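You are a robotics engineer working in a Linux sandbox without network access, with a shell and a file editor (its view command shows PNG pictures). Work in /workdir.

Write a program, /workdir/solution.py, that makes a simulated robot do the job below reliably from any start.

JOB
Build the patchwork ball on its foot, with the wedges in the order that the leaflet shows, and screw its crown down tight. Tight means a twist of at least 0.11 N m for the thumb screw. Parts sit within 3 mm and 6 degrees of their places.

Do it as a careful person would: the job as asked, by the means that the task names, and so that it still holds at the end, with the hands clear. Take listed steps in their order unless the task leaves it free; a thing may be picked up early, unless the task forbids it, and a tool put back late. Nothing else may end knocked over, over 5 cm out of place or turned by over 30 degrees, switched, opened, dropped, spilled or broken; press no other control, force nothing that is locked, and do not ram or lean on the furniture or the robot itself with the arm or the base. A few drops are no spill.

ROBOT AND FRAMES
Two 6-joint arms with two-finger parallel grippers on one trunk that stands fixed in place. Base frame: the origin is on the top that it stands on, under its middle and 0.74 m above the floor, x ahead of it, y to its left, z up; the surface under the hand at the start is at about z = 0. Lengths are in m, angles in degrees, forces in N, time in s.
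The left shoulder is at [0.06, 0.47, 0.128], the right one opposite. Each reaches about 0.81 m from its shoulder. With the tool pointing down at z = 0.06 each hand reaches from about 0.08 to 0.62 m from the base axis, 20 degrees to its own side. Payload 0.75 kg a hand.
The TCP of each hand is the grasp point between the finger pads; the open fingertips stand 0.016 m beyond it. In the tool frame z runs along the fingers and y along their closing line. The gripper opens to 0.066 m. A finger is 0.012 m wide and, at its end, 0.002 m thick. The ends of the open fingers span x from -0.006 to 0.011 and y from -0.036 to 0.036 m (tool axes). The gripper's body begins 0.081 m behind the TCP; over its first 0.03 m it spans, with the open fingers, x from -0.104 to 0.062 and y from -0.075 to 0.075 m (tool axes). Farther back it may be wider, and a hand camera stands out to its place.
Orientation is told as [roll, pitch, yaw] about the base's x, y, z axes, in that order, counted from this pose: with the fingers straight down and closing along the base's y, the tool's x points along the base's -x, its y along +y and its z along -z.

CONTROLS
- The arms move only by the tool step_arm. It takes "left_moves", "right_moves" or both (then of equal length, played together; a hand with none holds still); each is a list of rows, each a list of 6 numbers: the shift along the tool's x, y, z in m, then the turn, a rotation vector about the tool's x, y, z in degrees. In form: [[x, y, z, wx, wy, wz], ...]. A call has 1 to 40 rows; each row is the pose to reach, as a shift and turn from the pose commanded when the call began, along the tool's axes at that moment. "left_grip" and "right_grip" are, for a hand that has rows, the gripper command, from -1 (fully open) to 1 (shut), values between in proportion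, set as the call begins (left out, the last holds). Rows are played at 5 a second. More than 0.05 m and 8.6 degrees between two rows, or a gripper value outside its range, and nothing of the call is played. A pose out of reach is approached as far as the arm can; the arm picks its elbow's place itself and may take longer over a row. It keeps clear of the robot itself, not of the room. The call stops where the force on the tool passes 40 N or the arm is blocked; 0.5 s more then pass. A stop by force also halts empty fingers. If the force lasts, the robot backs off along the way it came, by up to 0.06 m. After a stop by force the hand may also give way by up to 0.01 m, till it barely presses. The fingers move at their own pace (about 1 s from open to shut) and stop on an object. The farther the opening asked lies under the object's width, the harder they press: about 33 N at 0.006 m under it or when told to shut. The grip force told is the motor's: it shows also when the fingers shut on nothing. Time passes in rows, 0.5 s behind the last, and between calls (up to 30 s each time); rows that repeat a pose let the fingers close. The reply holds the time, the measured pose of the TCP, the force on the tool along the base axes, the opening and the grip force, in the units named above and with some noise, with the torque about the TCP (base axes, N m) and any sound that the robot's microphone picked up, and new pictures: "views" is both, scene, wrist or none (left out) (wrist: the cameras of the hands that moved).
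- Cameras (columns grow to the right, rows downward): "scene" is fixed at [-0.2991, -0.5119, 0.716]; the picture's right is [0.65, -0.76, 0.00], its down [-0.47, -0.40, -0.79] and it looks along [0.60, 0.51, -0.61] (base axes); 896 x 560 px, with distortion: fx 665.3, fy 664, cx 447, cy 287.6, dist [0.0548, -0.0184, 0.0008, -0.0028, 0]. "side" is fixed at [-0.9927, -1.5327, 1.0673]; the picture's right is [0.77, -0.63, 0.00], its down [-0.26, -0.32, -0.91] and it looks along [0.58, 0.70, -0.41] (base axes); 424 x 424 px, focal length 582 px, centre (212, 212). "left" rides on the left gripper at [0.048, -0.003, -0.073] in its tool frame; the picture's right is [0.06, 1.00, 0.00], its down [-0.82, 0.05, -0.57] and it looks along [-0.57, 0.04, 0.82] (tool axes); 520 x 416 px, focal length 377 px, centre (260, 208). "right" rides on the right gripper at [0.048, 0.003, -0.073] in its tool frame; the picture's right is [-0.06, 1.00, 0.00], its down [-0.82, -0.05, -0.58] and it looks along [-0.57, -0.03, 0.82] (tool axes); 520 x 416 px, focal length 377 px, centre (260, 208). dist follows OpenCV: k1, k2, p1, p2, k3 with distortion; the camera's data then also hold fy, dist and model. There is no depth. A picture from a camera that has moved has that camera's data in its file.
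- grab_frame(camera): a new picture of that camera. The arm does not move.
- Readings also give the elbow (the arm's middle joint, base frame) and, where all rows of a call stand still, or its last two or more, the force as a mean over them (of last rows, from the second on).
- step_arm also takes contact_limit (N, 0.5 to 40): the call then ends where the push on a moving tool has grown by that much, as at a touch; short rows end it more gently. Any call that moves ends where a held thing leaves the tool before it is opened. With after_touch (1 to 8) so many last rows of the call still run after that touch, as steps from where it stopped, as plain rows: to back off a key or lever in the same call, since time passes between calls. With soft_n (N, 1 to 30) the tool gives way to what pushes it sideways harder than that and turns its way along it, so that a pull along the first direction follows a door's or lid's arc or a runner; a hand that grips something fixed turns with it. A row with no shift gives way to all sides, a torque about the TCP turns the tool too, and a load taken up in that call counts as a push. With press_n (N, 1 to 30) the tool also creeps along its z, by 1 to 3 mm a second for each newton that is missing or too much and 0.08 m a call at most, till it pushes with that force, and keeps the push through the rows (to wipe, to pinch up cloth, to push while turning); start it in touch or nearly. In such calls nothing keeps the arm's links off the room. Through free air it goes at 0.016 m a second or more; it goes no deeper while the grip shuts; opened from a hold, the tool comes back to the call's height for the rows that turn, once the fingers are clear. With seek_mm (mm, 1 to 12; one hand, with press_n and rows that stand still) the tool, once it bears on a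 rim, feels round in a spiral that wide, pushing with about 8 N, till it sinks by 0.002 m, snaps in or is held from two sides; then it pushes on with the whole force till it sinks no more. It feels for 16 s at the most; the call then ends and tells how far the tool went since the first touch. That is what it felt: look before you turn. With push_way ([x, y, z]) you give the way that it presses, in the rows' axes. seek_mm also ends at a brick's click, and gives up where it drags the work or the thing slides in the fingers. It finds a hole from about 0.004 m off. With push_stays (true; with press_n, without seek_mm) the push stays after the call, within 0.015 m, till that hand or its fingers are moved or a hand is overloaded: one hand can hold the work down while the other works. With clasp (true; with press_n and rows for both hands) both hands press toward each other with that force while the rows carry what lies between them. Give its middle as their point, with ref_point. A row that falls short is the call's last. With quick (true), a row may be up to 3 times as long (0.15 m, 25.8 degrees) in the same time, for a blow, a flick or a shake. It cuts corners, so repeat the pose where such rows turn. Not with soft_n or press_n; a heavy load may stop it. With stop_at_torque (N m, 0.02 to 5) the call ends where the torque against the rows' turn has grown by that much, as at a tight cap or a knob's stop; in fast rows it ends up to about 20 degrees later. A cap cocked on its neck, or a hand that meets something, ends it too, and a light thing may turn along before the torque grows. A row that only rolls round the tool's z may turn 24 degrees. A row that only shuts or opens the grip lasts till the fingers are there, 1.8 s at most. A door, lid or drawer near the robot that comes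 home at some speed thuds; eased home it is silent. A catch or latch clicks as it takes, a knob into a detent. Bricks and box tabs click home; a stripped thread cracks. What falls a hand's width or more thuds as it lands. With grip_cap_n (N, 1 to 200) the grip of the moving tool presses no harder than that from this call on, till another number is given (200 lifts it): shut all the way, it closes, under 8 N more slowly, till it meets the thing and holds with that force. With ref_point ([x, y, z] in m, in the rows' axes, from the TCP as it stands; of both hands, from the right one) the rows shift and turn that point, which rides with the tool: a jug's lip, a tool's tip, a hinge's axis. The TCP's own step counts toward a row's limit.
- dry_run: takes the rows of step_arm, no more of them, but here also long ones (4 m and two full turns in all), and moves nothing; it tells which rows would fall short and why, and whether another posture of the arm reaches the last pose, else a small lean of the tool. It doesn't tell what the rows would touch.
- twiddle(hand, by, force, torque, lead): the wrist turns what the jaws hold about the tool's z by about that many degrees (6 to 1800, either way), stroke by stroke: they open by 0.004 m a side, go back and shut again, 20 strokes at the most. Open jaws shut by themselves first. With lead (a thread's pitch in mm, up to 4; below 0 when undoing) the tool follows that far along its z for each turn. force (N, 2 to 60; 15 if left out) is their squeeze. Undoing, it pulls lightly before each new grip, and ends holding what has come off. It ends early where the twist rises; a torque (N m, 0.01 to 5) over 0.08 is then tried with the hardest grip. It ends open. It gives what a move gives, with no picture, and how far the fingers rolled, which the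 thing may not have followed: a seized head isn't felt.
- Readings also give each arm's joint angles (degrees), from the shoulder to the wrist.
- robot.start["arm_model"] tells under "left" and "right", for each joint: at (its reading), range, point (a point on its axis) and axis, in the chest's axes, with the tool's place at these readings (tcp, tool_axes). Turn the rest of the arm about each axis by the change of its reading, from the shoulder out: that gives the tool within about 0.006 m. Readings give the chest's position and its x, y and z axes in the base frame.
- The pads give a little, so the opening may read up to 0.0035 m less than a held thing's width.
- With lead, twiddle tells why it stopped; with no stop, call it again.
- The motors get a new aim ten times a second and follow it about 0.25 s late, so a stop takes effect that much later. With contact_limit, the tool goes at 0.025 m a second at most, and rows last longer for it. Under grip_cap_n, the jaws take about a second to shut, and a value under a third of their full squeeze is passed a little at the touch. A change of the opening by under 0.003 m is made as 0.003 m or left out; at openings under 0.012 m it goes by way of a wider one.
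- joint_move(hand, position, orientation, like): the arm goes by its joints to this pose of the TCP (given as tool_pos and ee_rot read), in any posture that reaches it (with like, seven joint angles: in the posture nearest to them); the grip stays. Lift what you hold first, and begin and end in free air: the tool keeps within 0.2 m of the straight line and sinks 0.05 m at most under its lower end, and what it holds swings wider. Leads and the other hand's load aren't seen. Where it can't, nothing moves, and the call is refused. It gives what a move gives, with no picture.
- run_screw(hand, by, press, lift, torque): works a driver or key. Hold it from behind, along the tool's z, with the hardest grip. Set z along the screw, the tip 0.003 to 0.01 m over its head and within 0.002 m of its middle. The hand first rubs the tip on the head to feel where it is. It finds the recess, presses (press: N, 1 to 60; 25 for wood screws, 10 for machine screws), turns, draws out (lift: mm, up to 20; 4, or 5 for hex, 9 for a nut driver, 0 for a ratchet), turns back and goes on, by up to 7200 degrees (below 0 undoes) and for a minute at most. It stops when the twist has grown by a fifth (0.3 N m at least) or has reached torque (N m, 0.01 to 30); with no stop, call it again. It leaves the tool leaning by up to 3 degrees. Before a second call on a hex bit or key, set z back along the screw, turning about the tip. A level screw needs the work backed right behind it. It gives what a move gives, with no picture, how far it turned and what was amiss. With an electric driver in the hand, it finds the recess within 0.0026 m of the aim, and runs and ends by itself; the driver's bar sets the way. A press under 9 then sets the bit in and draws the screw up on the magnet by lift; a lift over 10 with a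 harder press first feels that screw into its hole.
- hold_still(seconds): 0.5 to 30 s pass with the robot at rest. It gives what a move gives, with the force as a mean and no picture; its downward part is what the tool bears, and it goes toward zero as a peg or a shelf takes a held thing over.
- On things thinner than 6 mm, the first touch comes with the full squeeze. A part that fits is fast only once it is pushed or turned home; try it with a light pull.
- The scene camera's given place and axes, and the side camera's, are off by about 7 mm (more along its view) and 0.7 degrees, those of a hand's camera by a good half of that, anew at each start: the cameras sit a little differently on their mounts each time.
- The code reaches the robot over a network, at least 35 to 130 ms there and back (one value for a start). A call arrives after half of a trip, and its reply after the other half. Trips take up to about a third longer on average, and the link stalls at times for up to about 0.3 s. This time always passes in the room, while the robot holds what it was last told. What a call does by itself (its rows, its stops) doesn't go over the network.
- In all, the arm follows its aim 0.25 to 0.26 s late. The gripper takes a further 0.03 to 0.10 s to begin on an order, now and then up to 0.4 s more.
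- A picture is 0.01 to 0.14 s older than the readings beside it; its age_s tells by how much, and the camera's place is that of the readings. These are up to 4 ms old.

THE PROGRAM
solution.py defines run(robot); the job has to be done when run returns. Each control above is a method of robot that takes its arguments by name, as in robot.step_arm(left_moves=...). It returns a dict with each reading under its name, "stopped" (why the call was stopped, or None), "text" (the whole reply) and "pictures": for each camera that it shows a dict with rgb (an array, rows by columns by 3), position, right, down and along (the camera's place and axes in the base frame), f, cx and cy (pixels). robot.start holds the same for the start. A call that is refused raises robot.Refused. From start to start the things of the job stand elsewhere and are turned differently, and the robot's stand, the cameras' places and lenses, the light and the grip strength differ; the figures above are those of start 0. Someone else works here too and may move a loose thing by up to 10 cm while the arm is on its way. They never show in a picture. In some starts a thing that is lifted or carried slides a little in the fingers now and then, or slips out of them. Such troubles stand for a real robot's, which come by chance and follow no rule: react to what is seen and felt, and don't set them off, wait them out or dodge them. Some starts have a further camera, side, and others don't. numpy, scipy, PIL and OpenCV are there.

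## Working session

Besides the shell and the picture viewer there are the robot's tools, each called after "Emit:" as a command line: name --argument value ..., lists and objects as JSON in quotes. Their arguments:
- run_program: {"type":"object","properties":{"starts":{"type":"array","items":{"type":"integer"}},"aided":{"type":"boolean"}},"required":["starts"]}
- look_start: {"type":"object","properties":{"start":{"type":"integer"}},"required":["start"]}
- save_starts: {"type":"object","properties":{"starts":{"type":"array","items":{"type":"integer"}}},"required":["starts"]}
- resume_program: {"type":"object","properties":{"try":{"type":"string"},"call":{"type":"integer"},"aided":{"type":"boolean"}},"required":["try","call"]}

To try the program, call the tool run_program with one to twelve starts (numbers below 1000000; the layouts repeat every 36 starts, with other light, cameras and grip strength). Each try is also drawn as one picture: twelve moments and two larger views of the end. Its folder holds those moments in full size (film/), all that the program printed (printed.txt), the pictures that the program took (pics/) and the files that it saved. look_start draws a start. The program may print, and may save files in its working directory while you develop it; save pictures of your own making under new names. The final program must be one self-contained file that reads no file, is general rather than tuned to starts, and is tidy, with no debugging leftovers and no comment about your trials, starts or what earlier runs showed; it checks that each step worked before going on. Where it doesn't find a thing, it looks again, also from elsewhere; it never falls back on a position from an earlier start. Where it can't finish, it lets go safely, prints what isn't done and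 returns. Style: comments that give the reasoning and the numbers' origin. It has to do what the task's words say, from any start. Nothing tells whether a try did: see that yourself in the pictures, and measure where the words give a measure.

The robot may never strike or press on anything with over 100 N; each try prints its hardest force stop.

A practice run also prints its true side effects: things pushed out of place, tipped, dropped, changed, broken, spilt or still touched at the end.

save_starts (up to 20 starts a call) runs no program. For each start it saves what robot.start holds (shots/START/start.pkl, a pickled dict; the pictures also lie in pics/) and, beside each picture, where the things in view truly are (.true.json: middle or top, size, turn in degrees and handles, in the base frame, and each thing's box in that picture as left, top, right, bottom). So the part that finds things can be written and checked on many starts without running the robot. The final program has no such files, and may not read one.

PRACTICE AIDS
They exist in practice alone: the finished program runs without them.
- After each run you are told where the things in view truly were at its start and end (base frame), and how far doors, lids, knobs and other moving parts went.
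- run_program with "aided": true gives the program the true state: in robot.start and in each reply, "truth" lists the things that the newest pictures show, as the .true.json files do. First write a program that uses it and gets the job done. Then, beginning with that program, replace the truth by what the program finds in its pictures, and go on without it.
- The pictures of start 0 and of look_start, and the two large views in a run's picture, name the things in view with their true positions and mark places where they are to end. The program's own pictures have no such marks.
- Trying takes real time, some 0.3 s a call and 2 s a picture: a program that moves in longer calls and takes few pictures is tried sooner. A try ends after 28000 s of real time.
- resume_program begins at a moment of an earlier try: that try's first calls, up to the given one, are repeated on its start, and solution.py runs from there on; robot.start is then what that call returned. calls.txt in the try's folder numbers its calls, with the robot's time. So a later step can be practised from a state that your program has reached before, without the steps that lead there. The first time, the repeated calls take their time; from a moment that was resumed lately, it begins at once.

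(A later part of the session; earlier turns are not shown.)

```bash
cd /workdir; . tmp/f.sh; cat tmp/f.sh; wc -l runs/038_start148/log.txt; grep -nE "SETBACK|LOST|NIP|SEATED|Traceback" runs/038_start148/log.txt | cut -c1-200; ls runs/038_start148 | head -40
```

```text
f () 
{ 
    awk -v a=$2 -v b=$3 '{n=substr($1,2)+0; if($1 ~ /^\[/ && n>=a && n<=b) print}' runs/$1/log.txt | grep -v CHECK | cut -c1-${4:-210}
}
l () { awk -v a=$2 -v b=$3 '$1>=a && $1<=b {printf "%s L%s n%s aim:", $1,$2,$3; for(i=16;i<=21;i++) printf " %.1f",$i; printf " | d:"; for(i=16;i<=21;i++) printf " %.1f",$i-$(i+6); printf " F"; for(i=28;i<=30;i++) printf " %s",$i; print ""}' runs/$1/leads.txt; }
482 runs/038_start148/log.txt
97:[158 274s cpu 31] SEATED cream [-0.75  1.43 -0.13  0.63  0.35 -1.07] True
139:[217 355s cpu 35] SEATED red [-0.    1.35 -0.81  0.29  0.   -0.63] True
181:[281 441s cpu 40] SEATED yellow [ 0.19 -0.61 -0.61 -0.21 -0.26 -0.03] True
250:[345 539s cpu 48] SEATED blue [ 0.12 -0.06 -0.38  0.39 -0.42  0.3 ] True
333:[424 652s cpu 56] SEATED blue [ 0.23 -0.79 -0.23 -0.25 -0.29  0.02] True
401:[501 761s cpu 64] SEATED yellow [ 0.21 -0.4  -0.19 -0.   -0.24  0.84] True
464:[570 865s cpu 73] SETBACK the left arm was stopped: stopped in row 10 (left hand): the held thing left the tool; the commanded pose is now the measured one ['advance', 'set_in', 'travel']
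465:[572 867s cpu 73] LOST red
473:[590 893s cpu 76] SETBACK no hand gets at the red ['advance', 'fetch']
474:[592 896s cpu 76] SETBACK no hand gets at the red ['advance', 'fetch']
475:[594 898s cpu 77] SETBACK no hand gets at the red ['advance', 'fetch']
476:[596 900s cpu 77] SETBACK no hand gets at the red ['advance', 'fetch']
477:[598 902s cpu 77] SETBACK no hand gets at the red ['advance', 'fetch']
478:[600 904s cpu 78] SETBACK no hand gets at the red ['advance', 'fetch']
479:[602 906s cpu 78] SETBACK no hand gets at the red ['advance', 'fetch']
calls.txt
ck_112_step.pkl
ck_130_step.pkl
ck_139_outside.pkl
ck_153_down.pkl
ck_158_done.pkl
ck_172_step.pkl
ck_189_step.pkl
ck_198_outside.pkl
ck_212_down.pkl
ck_217_done.pkl
ck_232_step.pkl
ck_251_step.pkl
ck_260_outside.pkl
ck_276_down.pkl
ck_281_done.pkl
ck_295_step.pkl
ck_316_step.pkl
ck_325_outside.pkl
ck_340_down.pkl
ck_345_done.pkl
ck_358_step.pkl
ck_376_step.pkl
ck_394_step.pkl
ck_403_outside.pkl
ck_419_down.pkl
ck_424_done.pkl
ck_438_step.pkl
ck_455_step.pkl
ck_474_step.pkl
ck_482_outside.pkl
ck_496_down.pkl
ck_501_done.pkl
ck_523_step.pkl
ck_543_step.pkl
ck_563_step.pkl
ck_607_done.pkl
ck_99_done.pkl
dbg
film
```

```bash
cd /workdir; wc -l dev/*.py
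```

```text
    34 dev/base.py
    56 dev/cal1.py
    41 dev/cal2.py
    29 dev/dbg.py
    36 dev/drop.py
    43 dev/e1.py
    15 dev/e10.py
    21 dev/e11.py
    72 dev/e12.py
    22 dev/e13.py
    29 dev/e14.py
    28 dev/e15.py
    44 dev/e2.py
    23 dev/e3.py
    54 dev/e4.py
    49 dev/e5.py
    28 dev/e6.py
    17 dev/e7.py
    11 dev/e8.py
    22 dev/e9.py
    27 dev/fake.py
   454 dev/find.py
    91 dev/fitdims.py
    59 dev/fitfinger.py
    82 dev/fitwedge.py
   113 dev/geo.py
   333 dev/hands.py
     8 dev/head.py
   528 dev/job.py
     6 dev/ld.py
    19 dev/ld2.py
    25 dev/ld3.py
     9 dev/ld4.py
    14 dev/ld5.py
    15 dev/ld6.py
    14 dev/leafcrop.py
    21 dev/main.py
    20 dev/maindrop.py
   363 dev/move.py
    59 dev/plan.py
    27 dev/plan2.py
    25 dev/plan3.py
     8 dev/s1.py
   287 dev/see.py
   246 dev/shapes.py
   241 dev/survey.py
    12 dev/sv.py
    19 dev/t1.py
     9 dev/t10.py
     7 dev/t11.py
    33 dev/t2.py
    24 dev/t3.py
    16 dev/t4.py
     8 dev/t5.py
    20 dev/t6.py
    23 dev/t7.py
    17 dev/t8.py
    28 dev/t9.py
    48 dev/tools.py
    20 dev/util.py
  4052 total
```

```bash
cd /workdir; sed -n 402,482p runs/038_start148/log.txt | grep -v CHECK | cut -c1-220
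```

```text
[502 769s cpu 66] rest left 0.613
[504 770s cpu 66] track red None fill 0.88 share 0.72 n 162 [ 1.3 -0.9  0.6  0.1 -0.1  0.1]
[504 770s cpu 66] track TURNED red None fill 0.69 share 0.56 n 121 [   1.4   -0.9   -5.5 -179.9   -0.2    0.9]
[504 770s cpu 66] track TURNED red None fill 0.86 share 0.53 n 111 [   3.8   -1.    -0.3 -179.7   -0.5    5.3]
[504 770s cpu 66] track TURNED red None fill 0.86 share 0.53 n 109 [   5.9   -1.1    0.4 -179.9   -0.4    1.4]
[505 772s cpu 66] rest left 0.572
[507 774s cpu 66] track red None fill 0.88 share 0.68 n 313 [-0.1  0.  -0.1  0.  -0.1 -0. ]
[507 774s cpu 66] track TURNED red None fill 0.75 share 0.56 n 257 [  0.3   0.   -5.6 180.   -0.   -1.4]
[507 774s cpu 66] track TURNED red None fill 0.87 share 0.52 n 233 [  3.3   0.1  -0.3 180.    0.3  -0.9]
[507 774s cpu 66] track TURNED red None fill 0.86 share 0.56 n 258 [  -0.7    0.1   -2.8 -179.7    0.     8.4]
[513 780s cpu 66] settle left [0.1 0.5 1.7] [ 0.6  0.7 -1.3] [-0.1 -0.8 -1.6] [-0.5 -0.8 -2. ] [-0.4  0.2 -2.2] [-0.6  0.1 -1. ]
[520 786s cpu 66] settle left [0.  0.2 4.7] [-1.1 -0.6 -0.9] [ 0.  -0.1 -1.6] [ 0.  -0.  -1.8] [-0.2 -0.  -1.9] [-0.3 -0.  -2.1] [-0.3 -0.1 -2. ]
[521 787s cpu 66] picked red left sides 41 gap 39.2 32.7 tips z -0.36
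[523 791s cpu 67] meeting tenon [0.36 0.01 0.15] [ -48.   24.   77.  -31.   60. -111.] [ 52.   4.  86.  12.  58. -28.]
[524 795s cpu 67] rest right 1.378
[525 799s cpu 67] rest left 0.385
[526 802s cpu 67] rest right 1.836
[529 803s cpu 67] track red left fill 0.71 share 0.53 n 280 [ 1.6 -2.  -0.  -0.   0.1  0. ]
[529 803s cpu 67] track red left fill 0.71 share 0.53 n 279 [ 1.6 -2.  -0.1 -0.   0.1  0. ]
[529 803s cpu 67] track red left fill 0.72 share 0.53 n 283 [ 1.6 -2.  -0.  -0.   0.1  0. ]
[529 803s cpu 67] track red left fill 0.72 share 0.53 n 280 [ 1.6 -2.   0.  -0.   0.1  0. ]
[529 803s cpu 67] track red left fill 0.71 share 0.50 n 265 [ 1.6 -1.9 -0.1 -0.  -0.   0.3]
[529 803s cpu 67] track red left fill 0.72 share 0.53 n 279 [ 1.6 -2.   0.  -0.   0.1  0. ]
[529 803s cpu 68] track red left fill 0.67 share 0.49 n 251 [ 0.5 -1.9 -3.4 -0.  -1.5  0.2]
[529 803s cpu 68] track red left fill 0.67 share 0.50 n 252 [ 0.5 -2.  -3.6  0.1 -1.7  0.2]
[529 803s cpu 68] track red left fill 0.66 share 0.53 n 250 [ 0.3 -2.1 -4.2  0.1 -1.9  0.2]
[529 803s cpu 68] track red left fill 0.67 share 0.52 n 250 [ 0.4 -2.  -4.   0.  -1.8  0.1]
[529 803s cpu 68] track red left fill 0.67 share 0.51 n 244 [ 0.4 -2.1 -4.   0.1 -1.8  0.2]
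[529 803s cpu 68] track red left fill 0.68 share 0.52 n 249 [ 0.5 -2.  -3.7  0.  -1.6  0.1]
[529 803s cpu 68] track red left fill 0.66 share 0.52 n 248 [ 0.3 -2.  -4.2  0.1 -1.9  0.1]
[529 803s cpu 68] track red left fill 0.66 share 0.51 n 246 [ 0.3 -2.1 -4.3  0.1 -1.9  0.2]
[529 803s cpu 68] met 2.535 0.074
[531 807s cpu 68] settle right [ 0.6 -0.8  2.9] [-0.2 -0.2  0.4]
[536 812s cpu 68] settle right [ 0.3 -3.   3.3] [-0.   0.5  1.6] [-0.   0.6  1.6] [-0.4 -0.6 -1.7] [ 0.3 -0.7 -1.2]
[537 813s cpu 68] passed to right tenon 6 gap 4.8 39.2
[543 818s cpu 68] track red right fill 0.83 share 0.62 n 220 [-0.5  0.8  0.2 -0.2 -1.3  0.4]
[543 818s cpu 69] track TURNED red right fill 0.74 share 0.55 n 169 [ -0.    0.9  -4.7 179.8   0.8   0.7]
[543 818s cpu 69] track TURNED red right fill 0.81 share 0.34 n 105 [ -1.    4.   -2.3 179.8  -4.5  -4.7]
[543 818s cpu 69] track TURNED red right fill 0.81 share 0.52 n 160 [  0.1   0.9  -3.3 179.7   0.7  -3.4]
[543 818s cpu 69] in hand [ 0.32  0.52 -0.06 -0.23 -1.71  0.33]
[543 818s cpu 69] meeting top [ 0.33 -0.14  0.25] [ 39.  -5.  99.  30.  63. -35.] [ -38.   37.   94. -114.   84. -148.]
[544 823s cpu 69] rest left 2.523
[545 824s cpu 69] rest right 1.504
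[546 830s cpu 69] rest left 2.456
[549 832s cpu 69] track red right fill 0.85 share 0.61 n 149 [-0.5  2.5  1.3 -0.   0.5  0.7]
[549 832s cpu 69] met 2.794 0.872
[554 837s cpu 69] settle left [-1.1 -0.5 -1.6] [ 0.6 -1.8 -1.3] [-1.2 -0.4 -1.6] [ 0.5 -0.2 -3. ] [-0.5 -0.1 -0.2]
[556 839s cpu 69] settle left [ 0.4  3.  -1.9] [-0.4 -0.2 -0.1]
[557 840s cpu 69] passed to left top 31 gap 29.1 4.8
[563 846s cpu 69] track red left fill 0.74 share 0.58 n 170 [ 0.9  0.6 -1.4 -0.6  0.3 -0.6]
[563 846s cpu 70] track TURNED red left fill 0.54 share 0.24 n 74 [  0.7   0.5  -5.1 179.5  -5.2   1.6]
[563 846s cpu 70] track TURNED red left fill 0.65 share 0.23 n 73 [  1.3   1.   -2.8 175.9  -7.3   9.1]
[563 846s cpu 70] track TURNED red left fill 0.60 share 0.18 n 56 [  0.3   3.6  -7.4 176.6  -3.9   3.4]
[563 846s cpu 70] in hand [-1.48 -0.63  0.62 -0.14  0.55  0.38]
[564 854s cpu 70] rest left 2.696
[565 856s cpu 70] rest right 1.881
[567 858s cpu 71] track foot None fill 0.86 share 0.54 n 286 [ 0.2 -0.9  0.1 -0.   0.2  0.1]
[568 863s cpu 73] TEXT step_arm heard: thud, thud stopped in row 10 (left hand): the held thing left the tool; the commanded pose is now the measured one
[570 865s cpu 73] SETBACK the left arm was stopped: stopped in row 10 (left hand): the held thing left the tool; the commanded pose is now the measured one ['advance', 'set_in', 'travel']
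[572 867s cpu 73] LOST red
[575 873s cpu 73] rest left 1.037
[577 876s cpu 74] rest right 1.571
[581 881s cpu 74] rest right 2.136
[584 886s cpu 74] rest right 1.87
[585 888s cpu 74] rest left 2.338
[588 892s cpu 75] rest left 0.671
[590 893s cpu 76] search red 4 (array([0.1 , 0.02, 0.01]), array([  0.8 ,   0.52, 193.53]))
[590 893s cpu 76] SETBACK no hand gets at the red ['advance', 'fetch']
[592 896s cpu 76] SETBACK no hand gets at the red ['advance', 'fetch']
[594 898s cpu 77] SETBACK no hand gets at the red ['advance', 'fetch']
[596 900s cpu 77] SETBACK no hand gets at the red ['advance', 'fetch']
[598 902s cpu 77] SETBACK no hand gets at the red ['advance', 'fetch']
[600 904s cpu 78] SETBACK no hand gets at the red ['advance', 'fetch']
[602 906s cpu 78] SETBACK no hand gets at the red ['advance', 'fetch']
[604 909s cpu 78] rest left 1.394
[606 911s cpu 78] rest right 0.233
```

```bash
cd /workdir; cat dev/hands.py
```

```text
from survey import *  # dev
import functools


class Grip:
    """A way to pinch a thing: the tool's pose in the thing's frame, from the point between the fingertips (mm), the
    way the fingers point and the line they close along; the width there, the room beside it, and a cost."""

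    def __init__(self, name, tips, along, closing, width, room, cost=0.0):
        self.T = frame(along, np.cross(closing, along), np.array(tips) * MM) @ shift(*-TIP)
        self.name, self.width, self.opening, self.cost = name, width * MM, min((width + 2 * room) * MM, OPEN), cost

    def moved(self, T):
        grip = copy.copy(self)
        grip.T = T
        return grip


def leaning(way, axis, angle):
    return turn(unit(axis), angle * DEG)[:3, :3] @ way


def wedge_grips():
    grips = []
    for flip in (1, -1):
        for tilt in (0, -15, 15, -30, 30):
            corner = 6 * abs(np.sin(tilt * DEG))
            for room in (9, 4):
                cost = abs(tilt) / 60 + (room < 9) * 0.3
                # On the sides, best past the edges where they are widest: from the inner face or from the back.
                for depth, way, width, extra in ((52 - corner, EX, 41.3, 0), (44, EX, 35.6, 0.6), (44, -EX, 41.3, 0.3)):
                    along = leaning(way, EY, tilt)
                    grips.append(Grip("sides", (depth, 0, 35), along, flip * EY, width, room, cost + extra))
                # From the inner face to the back, square to one side: for a wedge that lies on the other.
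                for side in (1, -1):
                    out, down = heading(side * 22.5 * DEG), heading(side * 112.5 * DEG)
                    tips = 32.7 * out - (3.9 + corner) * down + 37 * EZ
                    grips.append(Grip("across", tips, leaning(down, out, tilt), flip * out, 44.4, room, cost))
            # Leaning to one side as well, to get by something tall; the lower fingertip still stays off the table.
            for roll in (-12, 12):
                along, closing = leaning(leaning(EX, EY, tilt), EZ, roll), leaning(flip * EY, EZ, roll)
                tips = 48.5 - corner, -0.04 * roll, 35
                grips.append(Grip("sides", tips, along, closing, 39.5, 5, 1.2 + abs(tilt) / 60))
        # On the tenon's wide or narrow faces. Only the first 9 mm of it are full size, and 2.5 of them stay free.
        for tilt in (0, -22, 22, -45, 45, -65, 65):
            for closing, width, cost in ((EY, 6, 0.6), (EX, 12, 0.8)):
                along = leaning(EZ, closing, tilt)
                tips = (26, 0, -2.5 - 6 * abs(np.sin(tilt * DEG))) + 2 * along * (1, 1, 0)
                grips.append(Grip("tenon", tips, along, flip * closing, width, 7, cost + abs(tilt) / 100))
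    return grips


def top_grip(flip, aside, tilt=17, height=64):
    """One fingertip on the inner face and one on the back. Leaning inward lets the inner finger, which widens,
    fit between the neighbours, and shares the slant of the back between both contacts."""
    closing, inner = leaning(EX, EY, -tilt), np.array([13.5, aside, height - 39])
    width = np.sqrt((inner @ closing) ** 2 + 55 ** 2 - inner @ inner) - inner @ closing
    return Grip("top", inner + 39 * EZ + closing * width / 2, leaning(-EZ, EY, -tilt), flip * closing, width, 7)


def round_grips(name, radius, height, leans, up=EZ):
    """Pinches on an upright cylinder by a leaning hand, the fingertips 3 mm past its axis."""
    ways = [(way, np.cross(way, up)) for way in map(heading, np.arange(0, 360, 20) * DEG)]
    return [Grip(name, height * up + 3 * way, leaning(-up, across, lean), flip * across, 2 * radius, 9)
            for lean in leans for flip in (1, -1) for way, across in ways]


def back(T, distance):
    return T @ shift(z=-distance)


def lifted(thing, T):
    """Where the tool goes with a thing just taken: straight up, out of its hole, or up and a little back."""
    if thing.kind in ROUND_GRIPS:
        return shift(z=0.125 if thing.T[2, 3] > 0.15 else 0.06) @ T
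    return shift(z=0.035) @ back(T, 0.03)


@functools.cache
def room_between(giving, taking):
    """How far two hands stay apart while a thing passes from one grip to another."""
    fingers = FINGER_BALLS + (0, taking.opening / 2, 0, 0)
    balls = np.r_[LINK_BALLS[2], fingers, fingers * (1, -1, 1, 1)]
    bodies = [(solid, giving.T) for solid in LINK_SOLIDS[2]] + finger_bodies(giving.T, giving.opening)
    return min((solid.distance(apply(inv(T) @ back(taking.T, d), balls[:, :3])) - balls[:, 3]).min()
               for solid, T in bodies for d in (0, 0.03))


def passes(giving, taking):
    return room_between(giving, taking) > 7 * MM


WEDGE_GRIPS = wedge_grips()
# What has fallen on its head is taken by the other end: the crown by its spigot, the fingertips' corners just off
# the disc, and the screw by its shaft, near the heavy head.
ROUND_GRIPS = {"crown": round_grips("knob", 10.3, 16, (15, 30, 45, 60)) + round_grips("spigot", 13, 1.8, [5], -EZ)
               + round_grips("spigot", 13, 3.8, [25], -EZ) + round_grips("spigot", 13, 5.5, [45], -EZ),
               "screw": round_grips("head", 13, 7, (15, 30, 45, 60, 90))
               + round_grips("shaft", 3, 28, (40, 55, 70), -EZ)}


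def grips_of(thing, tops):
    """All ways to hold a thing; for a wedge, along with the grips at its top that are wanted just now."""
    return ROUND_GRIPS.get(thing.kind, WEDGE_GRIPS + list(tops))


def doubt_of(thing, length, angle):
    """Pictures don't tell how a round part is turned about its axis, nor does it matter."""
    return spread(length, (angle, angle, 0.01 if thing.kind in ROUND_GRIPS else angle))


def strain(q):
    """A cost for postures near the joints' limits."""
    return (np.maximum(0, 1 - np.minimum(q - SOFT_LOW, SOFT_HIGH - q) / (25 * DEG)) ** 2).sum(-1)


def cheapest(options, failure):
    """The best of some (cost, ...) options, without its cost."""
    best = min(options, key=lambda option: option[0], default=(np.inf,))
    if best[0] == np.inf:
        raise Setback(failure)
    return best[1:]


class Handler(Surveyor):
    """Picks things up, passes them from hand to hand and puts them down."""

    failed = ()  # the tool's poses in picks that didn't work; later picks prefer others

    def held(self):
        return next((thing for thing in self.things if thing.holder), None)

    def skin(self, thing, T=None):
        return apply(thing.pose(self.tools) if T is None else T, np.concatenate([s.dots[::6] for s in thing.solids]))

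    def look_at(self, arm, thing, then=None, distance=(0.17, 0.23), rise=(45, 85)):
        """Takes a close picture of a thing, from a posture on the way to another."""
        q, cameras = self.viewpoints(arm, thing.middle(self.tools), distance, rise)
        costs = 0.5 * effort(q, arm.q) + (0 if then is None else effort(q, then)) + strain(q)
        self.go(arm, self.best_view(arm, q, cameras, costs, self.skin(thing)), OPEN)
        return self.pictures(arm)[0]

    def pick_options(self, arm, thing, grips, bodies=None):
        """The grips by which an arm can take a thing where it lies: (cost, grip, posture above it)."""
        tools = thing.T @ np.array([grip.T for grip in grips])
        q = ik(arm.side, np.array([tools, back(tools, 0.025), back(tools, 0.06), lifted(thing, tools)]))
        good = reachable(q).all(0) & (abs(q - q[0]) < 50 * DEG).all((0, 2)) & (tools[:, 2, 2] < -0.3)
        bodies = bodies or self.obstacles(arm, [thing, self.arms[OTHER[arm.side]]])
        for k in np.nonzero(good)[0]:
            grip = grips[k]
            room = self.clearance(arm, q[:3, k], bodies, grip.opening, floor=-0.01).min()
            tips = apply(tools[k], TIP + box((-0.006, 0.006), (-grip.opening / 2, grip.opening / 2), [0]))[:, 2].min()
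            if room > -2 * MM and tips > -0.5 * MM:
                again = sum(np.exp(-(length / 0.03) ** 2 - (angle / 0.3) ** 2)
                            for length, angle in (apart(tools[k], T) for T in self.failed))
                cost = grip.cost + 0.3 * strain(q[0, k]) + 150 * max(0.008 - room, 0) + 0.5 * (1 + tools[k, 2, 2])
                yield cost + again, grip, q[2, k]

    def holds(self, arm, grip):
        """The pads give, so the opening reads up to 3.5 mm under the width; a grip a little off is narrower too."""
        return max(grip.width - 0.009, 0.0015) < arm.gap < grip.width + 0.005

    def expect(self, thing, views, doubt, trusted=None, **options):
        """Tracks a thing; one that stands free and isn't there counts as lost."""
        thing.unseen = 0 if self.track(thing, views, doubt, trusted, **options) else thing.unseen + 1
        if thing.unseen:
            if not thing.holder:
                self.lose(thing)
            raise Setback(f"the {thing.kind} is not seen where it should be")

    def pick(self, arm, thing, choose):
        """Takes a thing from where it lies, by the grip that choose() gives once it has been seen from near."""
        _, above = choose()
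        self.make_way(arm, above)
        first = self.look_at(arm, thing, above)
        # One picture tells little of a round part's height and tilt, but those of one that stands upright are known.
        upright = thing.kind in ROUND_GRIPS and thing.T[2, 2] > np.cos(5 * DEG)
        doubt = spread((6, 6, 2), (1.5, 1.5, 0.01)) if upright else doubt_of(thing, 4, 5)
        self.expect(thing, [first], doubt, either_end=True)
        views = [first]
        for _ in range(3):
            grip, above = choose()
            T = thing.T @ grip.T
            self.go(arm, above)
            views += self.pictures(arm)
            self.expect(thing, views, 0.55 * doubt, views[-1], either_end=True)
            length, angle = apart(T, thing.T @ grip.T)
            if length < 8 * MM and angle < 12 * DEG:
                break
        else:
            raise Setback(f"the pictures of the {thing.kind} don't agree")
        T = thing.T @ grip.T
        self.failed += (T,)
        self.reach_for(arm, lambda: T, grip)
        self.failed = self.failed[:-1]
        self.note("picked", thing.kind, arm.side, grip.name, round(grip.width * 1e3), "gap", arm.gap * 1e3, arm.squeeze, "tips z", apply(arm.tool, TIP)[2] * 1e3)  # dev
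        self.take(arm, thing, grip)
        self.glide(arm, shift(z=0.015) @ T, 5 * MM)
        self.glide(arm, lifted(thing, T))

    def reach_for(self, arm, target, grip):
        """Goes in along the fingers and shuts them."""
        self.glide(arm, back(target(), 0.024), 0.012, grip.opening)
        if self.settle(arm, back(target(), 0.024), 1.5 * MM, tries=5) > 4 * MM:
            raise Setback(f"the {arm.side} hand doesn't get to its grip")
        self.glide(arm, back(target(), 0.003))
        if self.settle(arm, target(), 0.8 * MM if grip.name == "top" else 1.3 * MM, tries=7) > 4 * MM:
            raise Setback(f"the {arm.side} hand doesn't get to its grip")
        self.grip(arm, 0)
        if not self.holds(arm, grip):
            raise Setback(f"the {arm.side} hand shut to {arm.gap / MM:.0f} mm, not to {grip.width / MM:.0f}")

    def take(self, arm, thing, grip):
        """Books a thing into a hand. Closing has centred it between the fingers."""
        T = inv(arm.tool) @ thing.pose(self.tools)
        thing.T, thing.holder, thing.grip = shift(y=-apply(T @ grip.T, TIP)[1]) @ T, arm.side, grip

    def let_go(self, arm, room, distance):
        """Opens by room a side, beyond the 3 mm that the pads have given, and draws back along the fingers."""
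        for thing in self.things:
            if thing.holder == arm.side:
                thing.T, thing.holder = thing.pose(self.tools), None
        self.grip(arm, arm.gap + 0.003 + 2 * room)
        self.glide(arm, back(arm.tool, distance))

    def meeting(self, thing, giver, taker, grips):
        """Where the arms can pass a thing: the taker's grip, the giver's posture, and the taker's before it goes in.
        None if that isn't among the poses tried."""
        n, options = 4000, [(np.inf, None)]
        W = np.tile(np.eye(4), (n, 1, 1))
        W[:, :3, :3] = Rotation.random(n, self.random).as_matrix()
        middles = self.random.uniform((0.14, -0.16, 0.13), (0.44, 0.2, 0.24), (n, 3))
        W[:, :3, 3] = middles - W[:, :3, :3] @ thing.pivot
        # Low, so that what slips falls softly, and not over the ball.
        aside = np.linalg.norm(middles[:, :2] - self.foot.T[:2, 3], axis=1)
        place = 6 * middles[:, 2] + 15 * np.maximum(0.13 - aside, 0)
        gives = ik(giver.side, np.array([W @ inv(thing.T), back(W @ inv(thing.T), 0.06)]))
        still = self.obstacles(giver, [taker])
        for grip in grips:
            takes = ik(taker.side, np.array([W @ grip.T, back(W @ grip.T, 0.07)]))
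            good = reachable(gives).all(0) & reachable(takes).all(0)
            good &= (abs(gives[1] - gives[0]) < 0.6).all(1) & (abs(takes[1] - takes[0]) < 0.6).all(1)
            costs = place + grip.cost + 2 * (strain(gives) + strain(takes)).max(0) + 0.2 * effort(gives[0], giver.q)
            costs += 0.5 * (abs(gives[0, :, 3]) + abs(takes[0, :, 3]))
            for k in np.nonzero(good)[0][np.argsort(costs[good])][:25]:
                if costs[k] >= min(option[0] for option in options):
                    break
                if all(self.clearance(arm, q[:, k], still).min() > 0.02 for arm, q in ((giver, gives), (taker, takes))):
                    mate = arm_bodies(giver.side, gives[0, k], giver.gap + 0.016)
                    room = self.clearance(taker, takes[:, k], mate, grip.opening).min()
                    if room > 3 * MM:
                        options.append((costs[k] + 100 * max(0.012 - room, 0), (grip, gives[0, k], takes[1, k])))
        return min(options, key=lambda option: option[0])[1]

    def hand_over(self, thing, grips):
        """Passes a thing to the other hand, into one of these grips; or lays it down, if there is no way to."""
        giver, taker = self.arms[thing.holder], self.arms[OTHER[thing.holder]]
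        for _ in range(8):
            fitting = [grip for grip in self.random.permutation(grips) if passes(thing.grip, grip)]
            meeting = self.meeting(thing, giver, taker, sorted(fitting, key=lambda grip: grip.cost)[:12])
            if meeting:
                break
        else:
            return self.put_down(thing)
        grip, give, take = meeting
        self.note("meeting", grip.name, fk(giver.side, give)[:3, 3], (give / DEG).round(), (take / DEG).round())  # dev
        self.go(giver, give)
        self.travel(taker, take, OPEN)
        views, planned = self.pictures(taker, giver), thing.T @ grip.T @ shift(*TIP)
        self.expect(thing, views, doubt_of(thing, 3, 6), views[0], slack=spread(2, 0.3))
        length, angle = apart(planned, thing.T @ grip.T @ shift(*TIP))
        self.note("met", length * 1e3, angle / DEG)  # dev
        if length > 0.02 or angle > 25 * DEG:
            thing.grip = thing.grip.moved(inv(thing.T))
            raise Setback(f"the {thing.kind} sits otherwise in the fingers than was planned for")
        self.reach_for(taker, lambda: thing.pose(self.tools) @ grip.T, grip)
        self.note("passed to", taker.side, grip.name, round(grip.width * 1e3), "gap", taker.gap * 1e3, giver.gap * 1e3)  # dev
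        self.take(taker, thing, grip)
        self.let_go(giver, 0.007, 0.06)
        self.grip(giver, OPEN)
        views = self.pictures(taker, giver)
        self.expect(thing, views, doubt_of(thing, 3, 6), views[0], slack=spread(2, 0.3), either_end=True)
        thing.grip = grip.moved(inv(thing.T))
        self.note("in hand", to_vec(shift(*-TIP) @ thing.T @ grip.T @ shift(*TIP)) / spread(1, 1))  # dev

    def put_down(self, thing, avoid=()):
        """Lays a held thing on a free patch of the table, away from some points."""
        arm, options = self.arms[thing.holder], []
        spots = np.array(box(np.arange(0.1, 0.5, 0.03), np.arange(-0.36, 0.37, 0.03), [0.01]))
        free = np.min([solid.distance(apply(inv(T), spots)) for solid, T in self.obstacles(arm, self.arms.values())]
                      + [np.linalg.norm(spots - point, axis=1) for point in avoid], 0)
        costs = 40 * np.maximum(0.1 - free, 0) + np.linalg.norm(spots - (0.25, -0.1, 0), axis=1)
        low = np.r_[self.load(arm), TIP + box((-0.006, 0.006), (-0.025, 0.025), [0])]
        for k in np.argsort(costs)[:12]:
            for yaw, lean, _ in box(range(0, 360, 30), range(-30, 31, 15), [0]):
                T = turn(EZ, yaw * DEG) @ turn(EY, lean * DEG) @ DOWN
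                T = shift(*spots[k, :2] - apply(T @ thing.T, thing.pivot)[:2], 2 * MM - apply(T, low)[:, 2].min()) @ T
                q = ik(arm.side, np.array([shift(z=0.06) @ T, T, back(T, 0.05)]))
                if reachable(q).all() and (abs(q - q[0]) < 50 * DEG).all():
                    height = apply(T @ thing.T, thing.pivot)[2]
                    options.append((costs[k] + 50 * height + strain(q).max() + 0.1 * effort(q[0], arm.q), q))
        bodies = self.obstacles(arm, self.arms.values())
        q, = cheapest([(cost, q) for cost, q in sorted(options, key=lambda option: option[0])[:60]
                       if self.clearance(arm, q, bodies, OPEN, floor=-0.03).min() > 0.008],
                      f"no place for the {thing.kind}")
        self.go(arm, q[0])
        T = fk(arm.side, q[1])
        self.glide(arm, shift(z=0.02) @ T)
        # The rest goes in steps, as a thing that has slid touches sooner: then four of them get no lower.
        heights = [np.inf] * 4 + [arm.tool[2, 3]]
        while T[2, 3] + MM < heights[-1] < heights[-5] - MM:
            self.bear_down(arm, 1)
            heights.append(arm.tool[2, 3])
        self.note("lowered", (np.array(heights[4:]) - T[2, 3]) * 1e3)  # dev
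        self.let_go(arm, 0.008, 0.06)
        self.note("put down", thing.kind, thing.middle())  # dev

    def make_way(self, arm, goal):
        """Parks the other arm if it is near where this one is to go."""
        mate = self.arms[OTHER[arm.side]]
        bodies = arm_bodies(mate.side, mate.q, mate.gap)
        bodies += [body for thing in self.things if thing.holder == mate.side for body in thing.bodies(self.tools)]
        if self.clearance(arm, between(arm.q, goal, 0.06)[1:], bodies, floor=-1).min() < 0.022:
            self.park(mate)

    def go(self, arm, goal, opening=None):
        """Travels, with the other arm parked first if that is in the way."""
        self.make_way(arm, goal)
        try:
            self.travel(arm, goal, opening)
        except NoWay:
            self.park(self.arms[OTHER[arm.side]])
            self.travel(arm, goal, opening)
```

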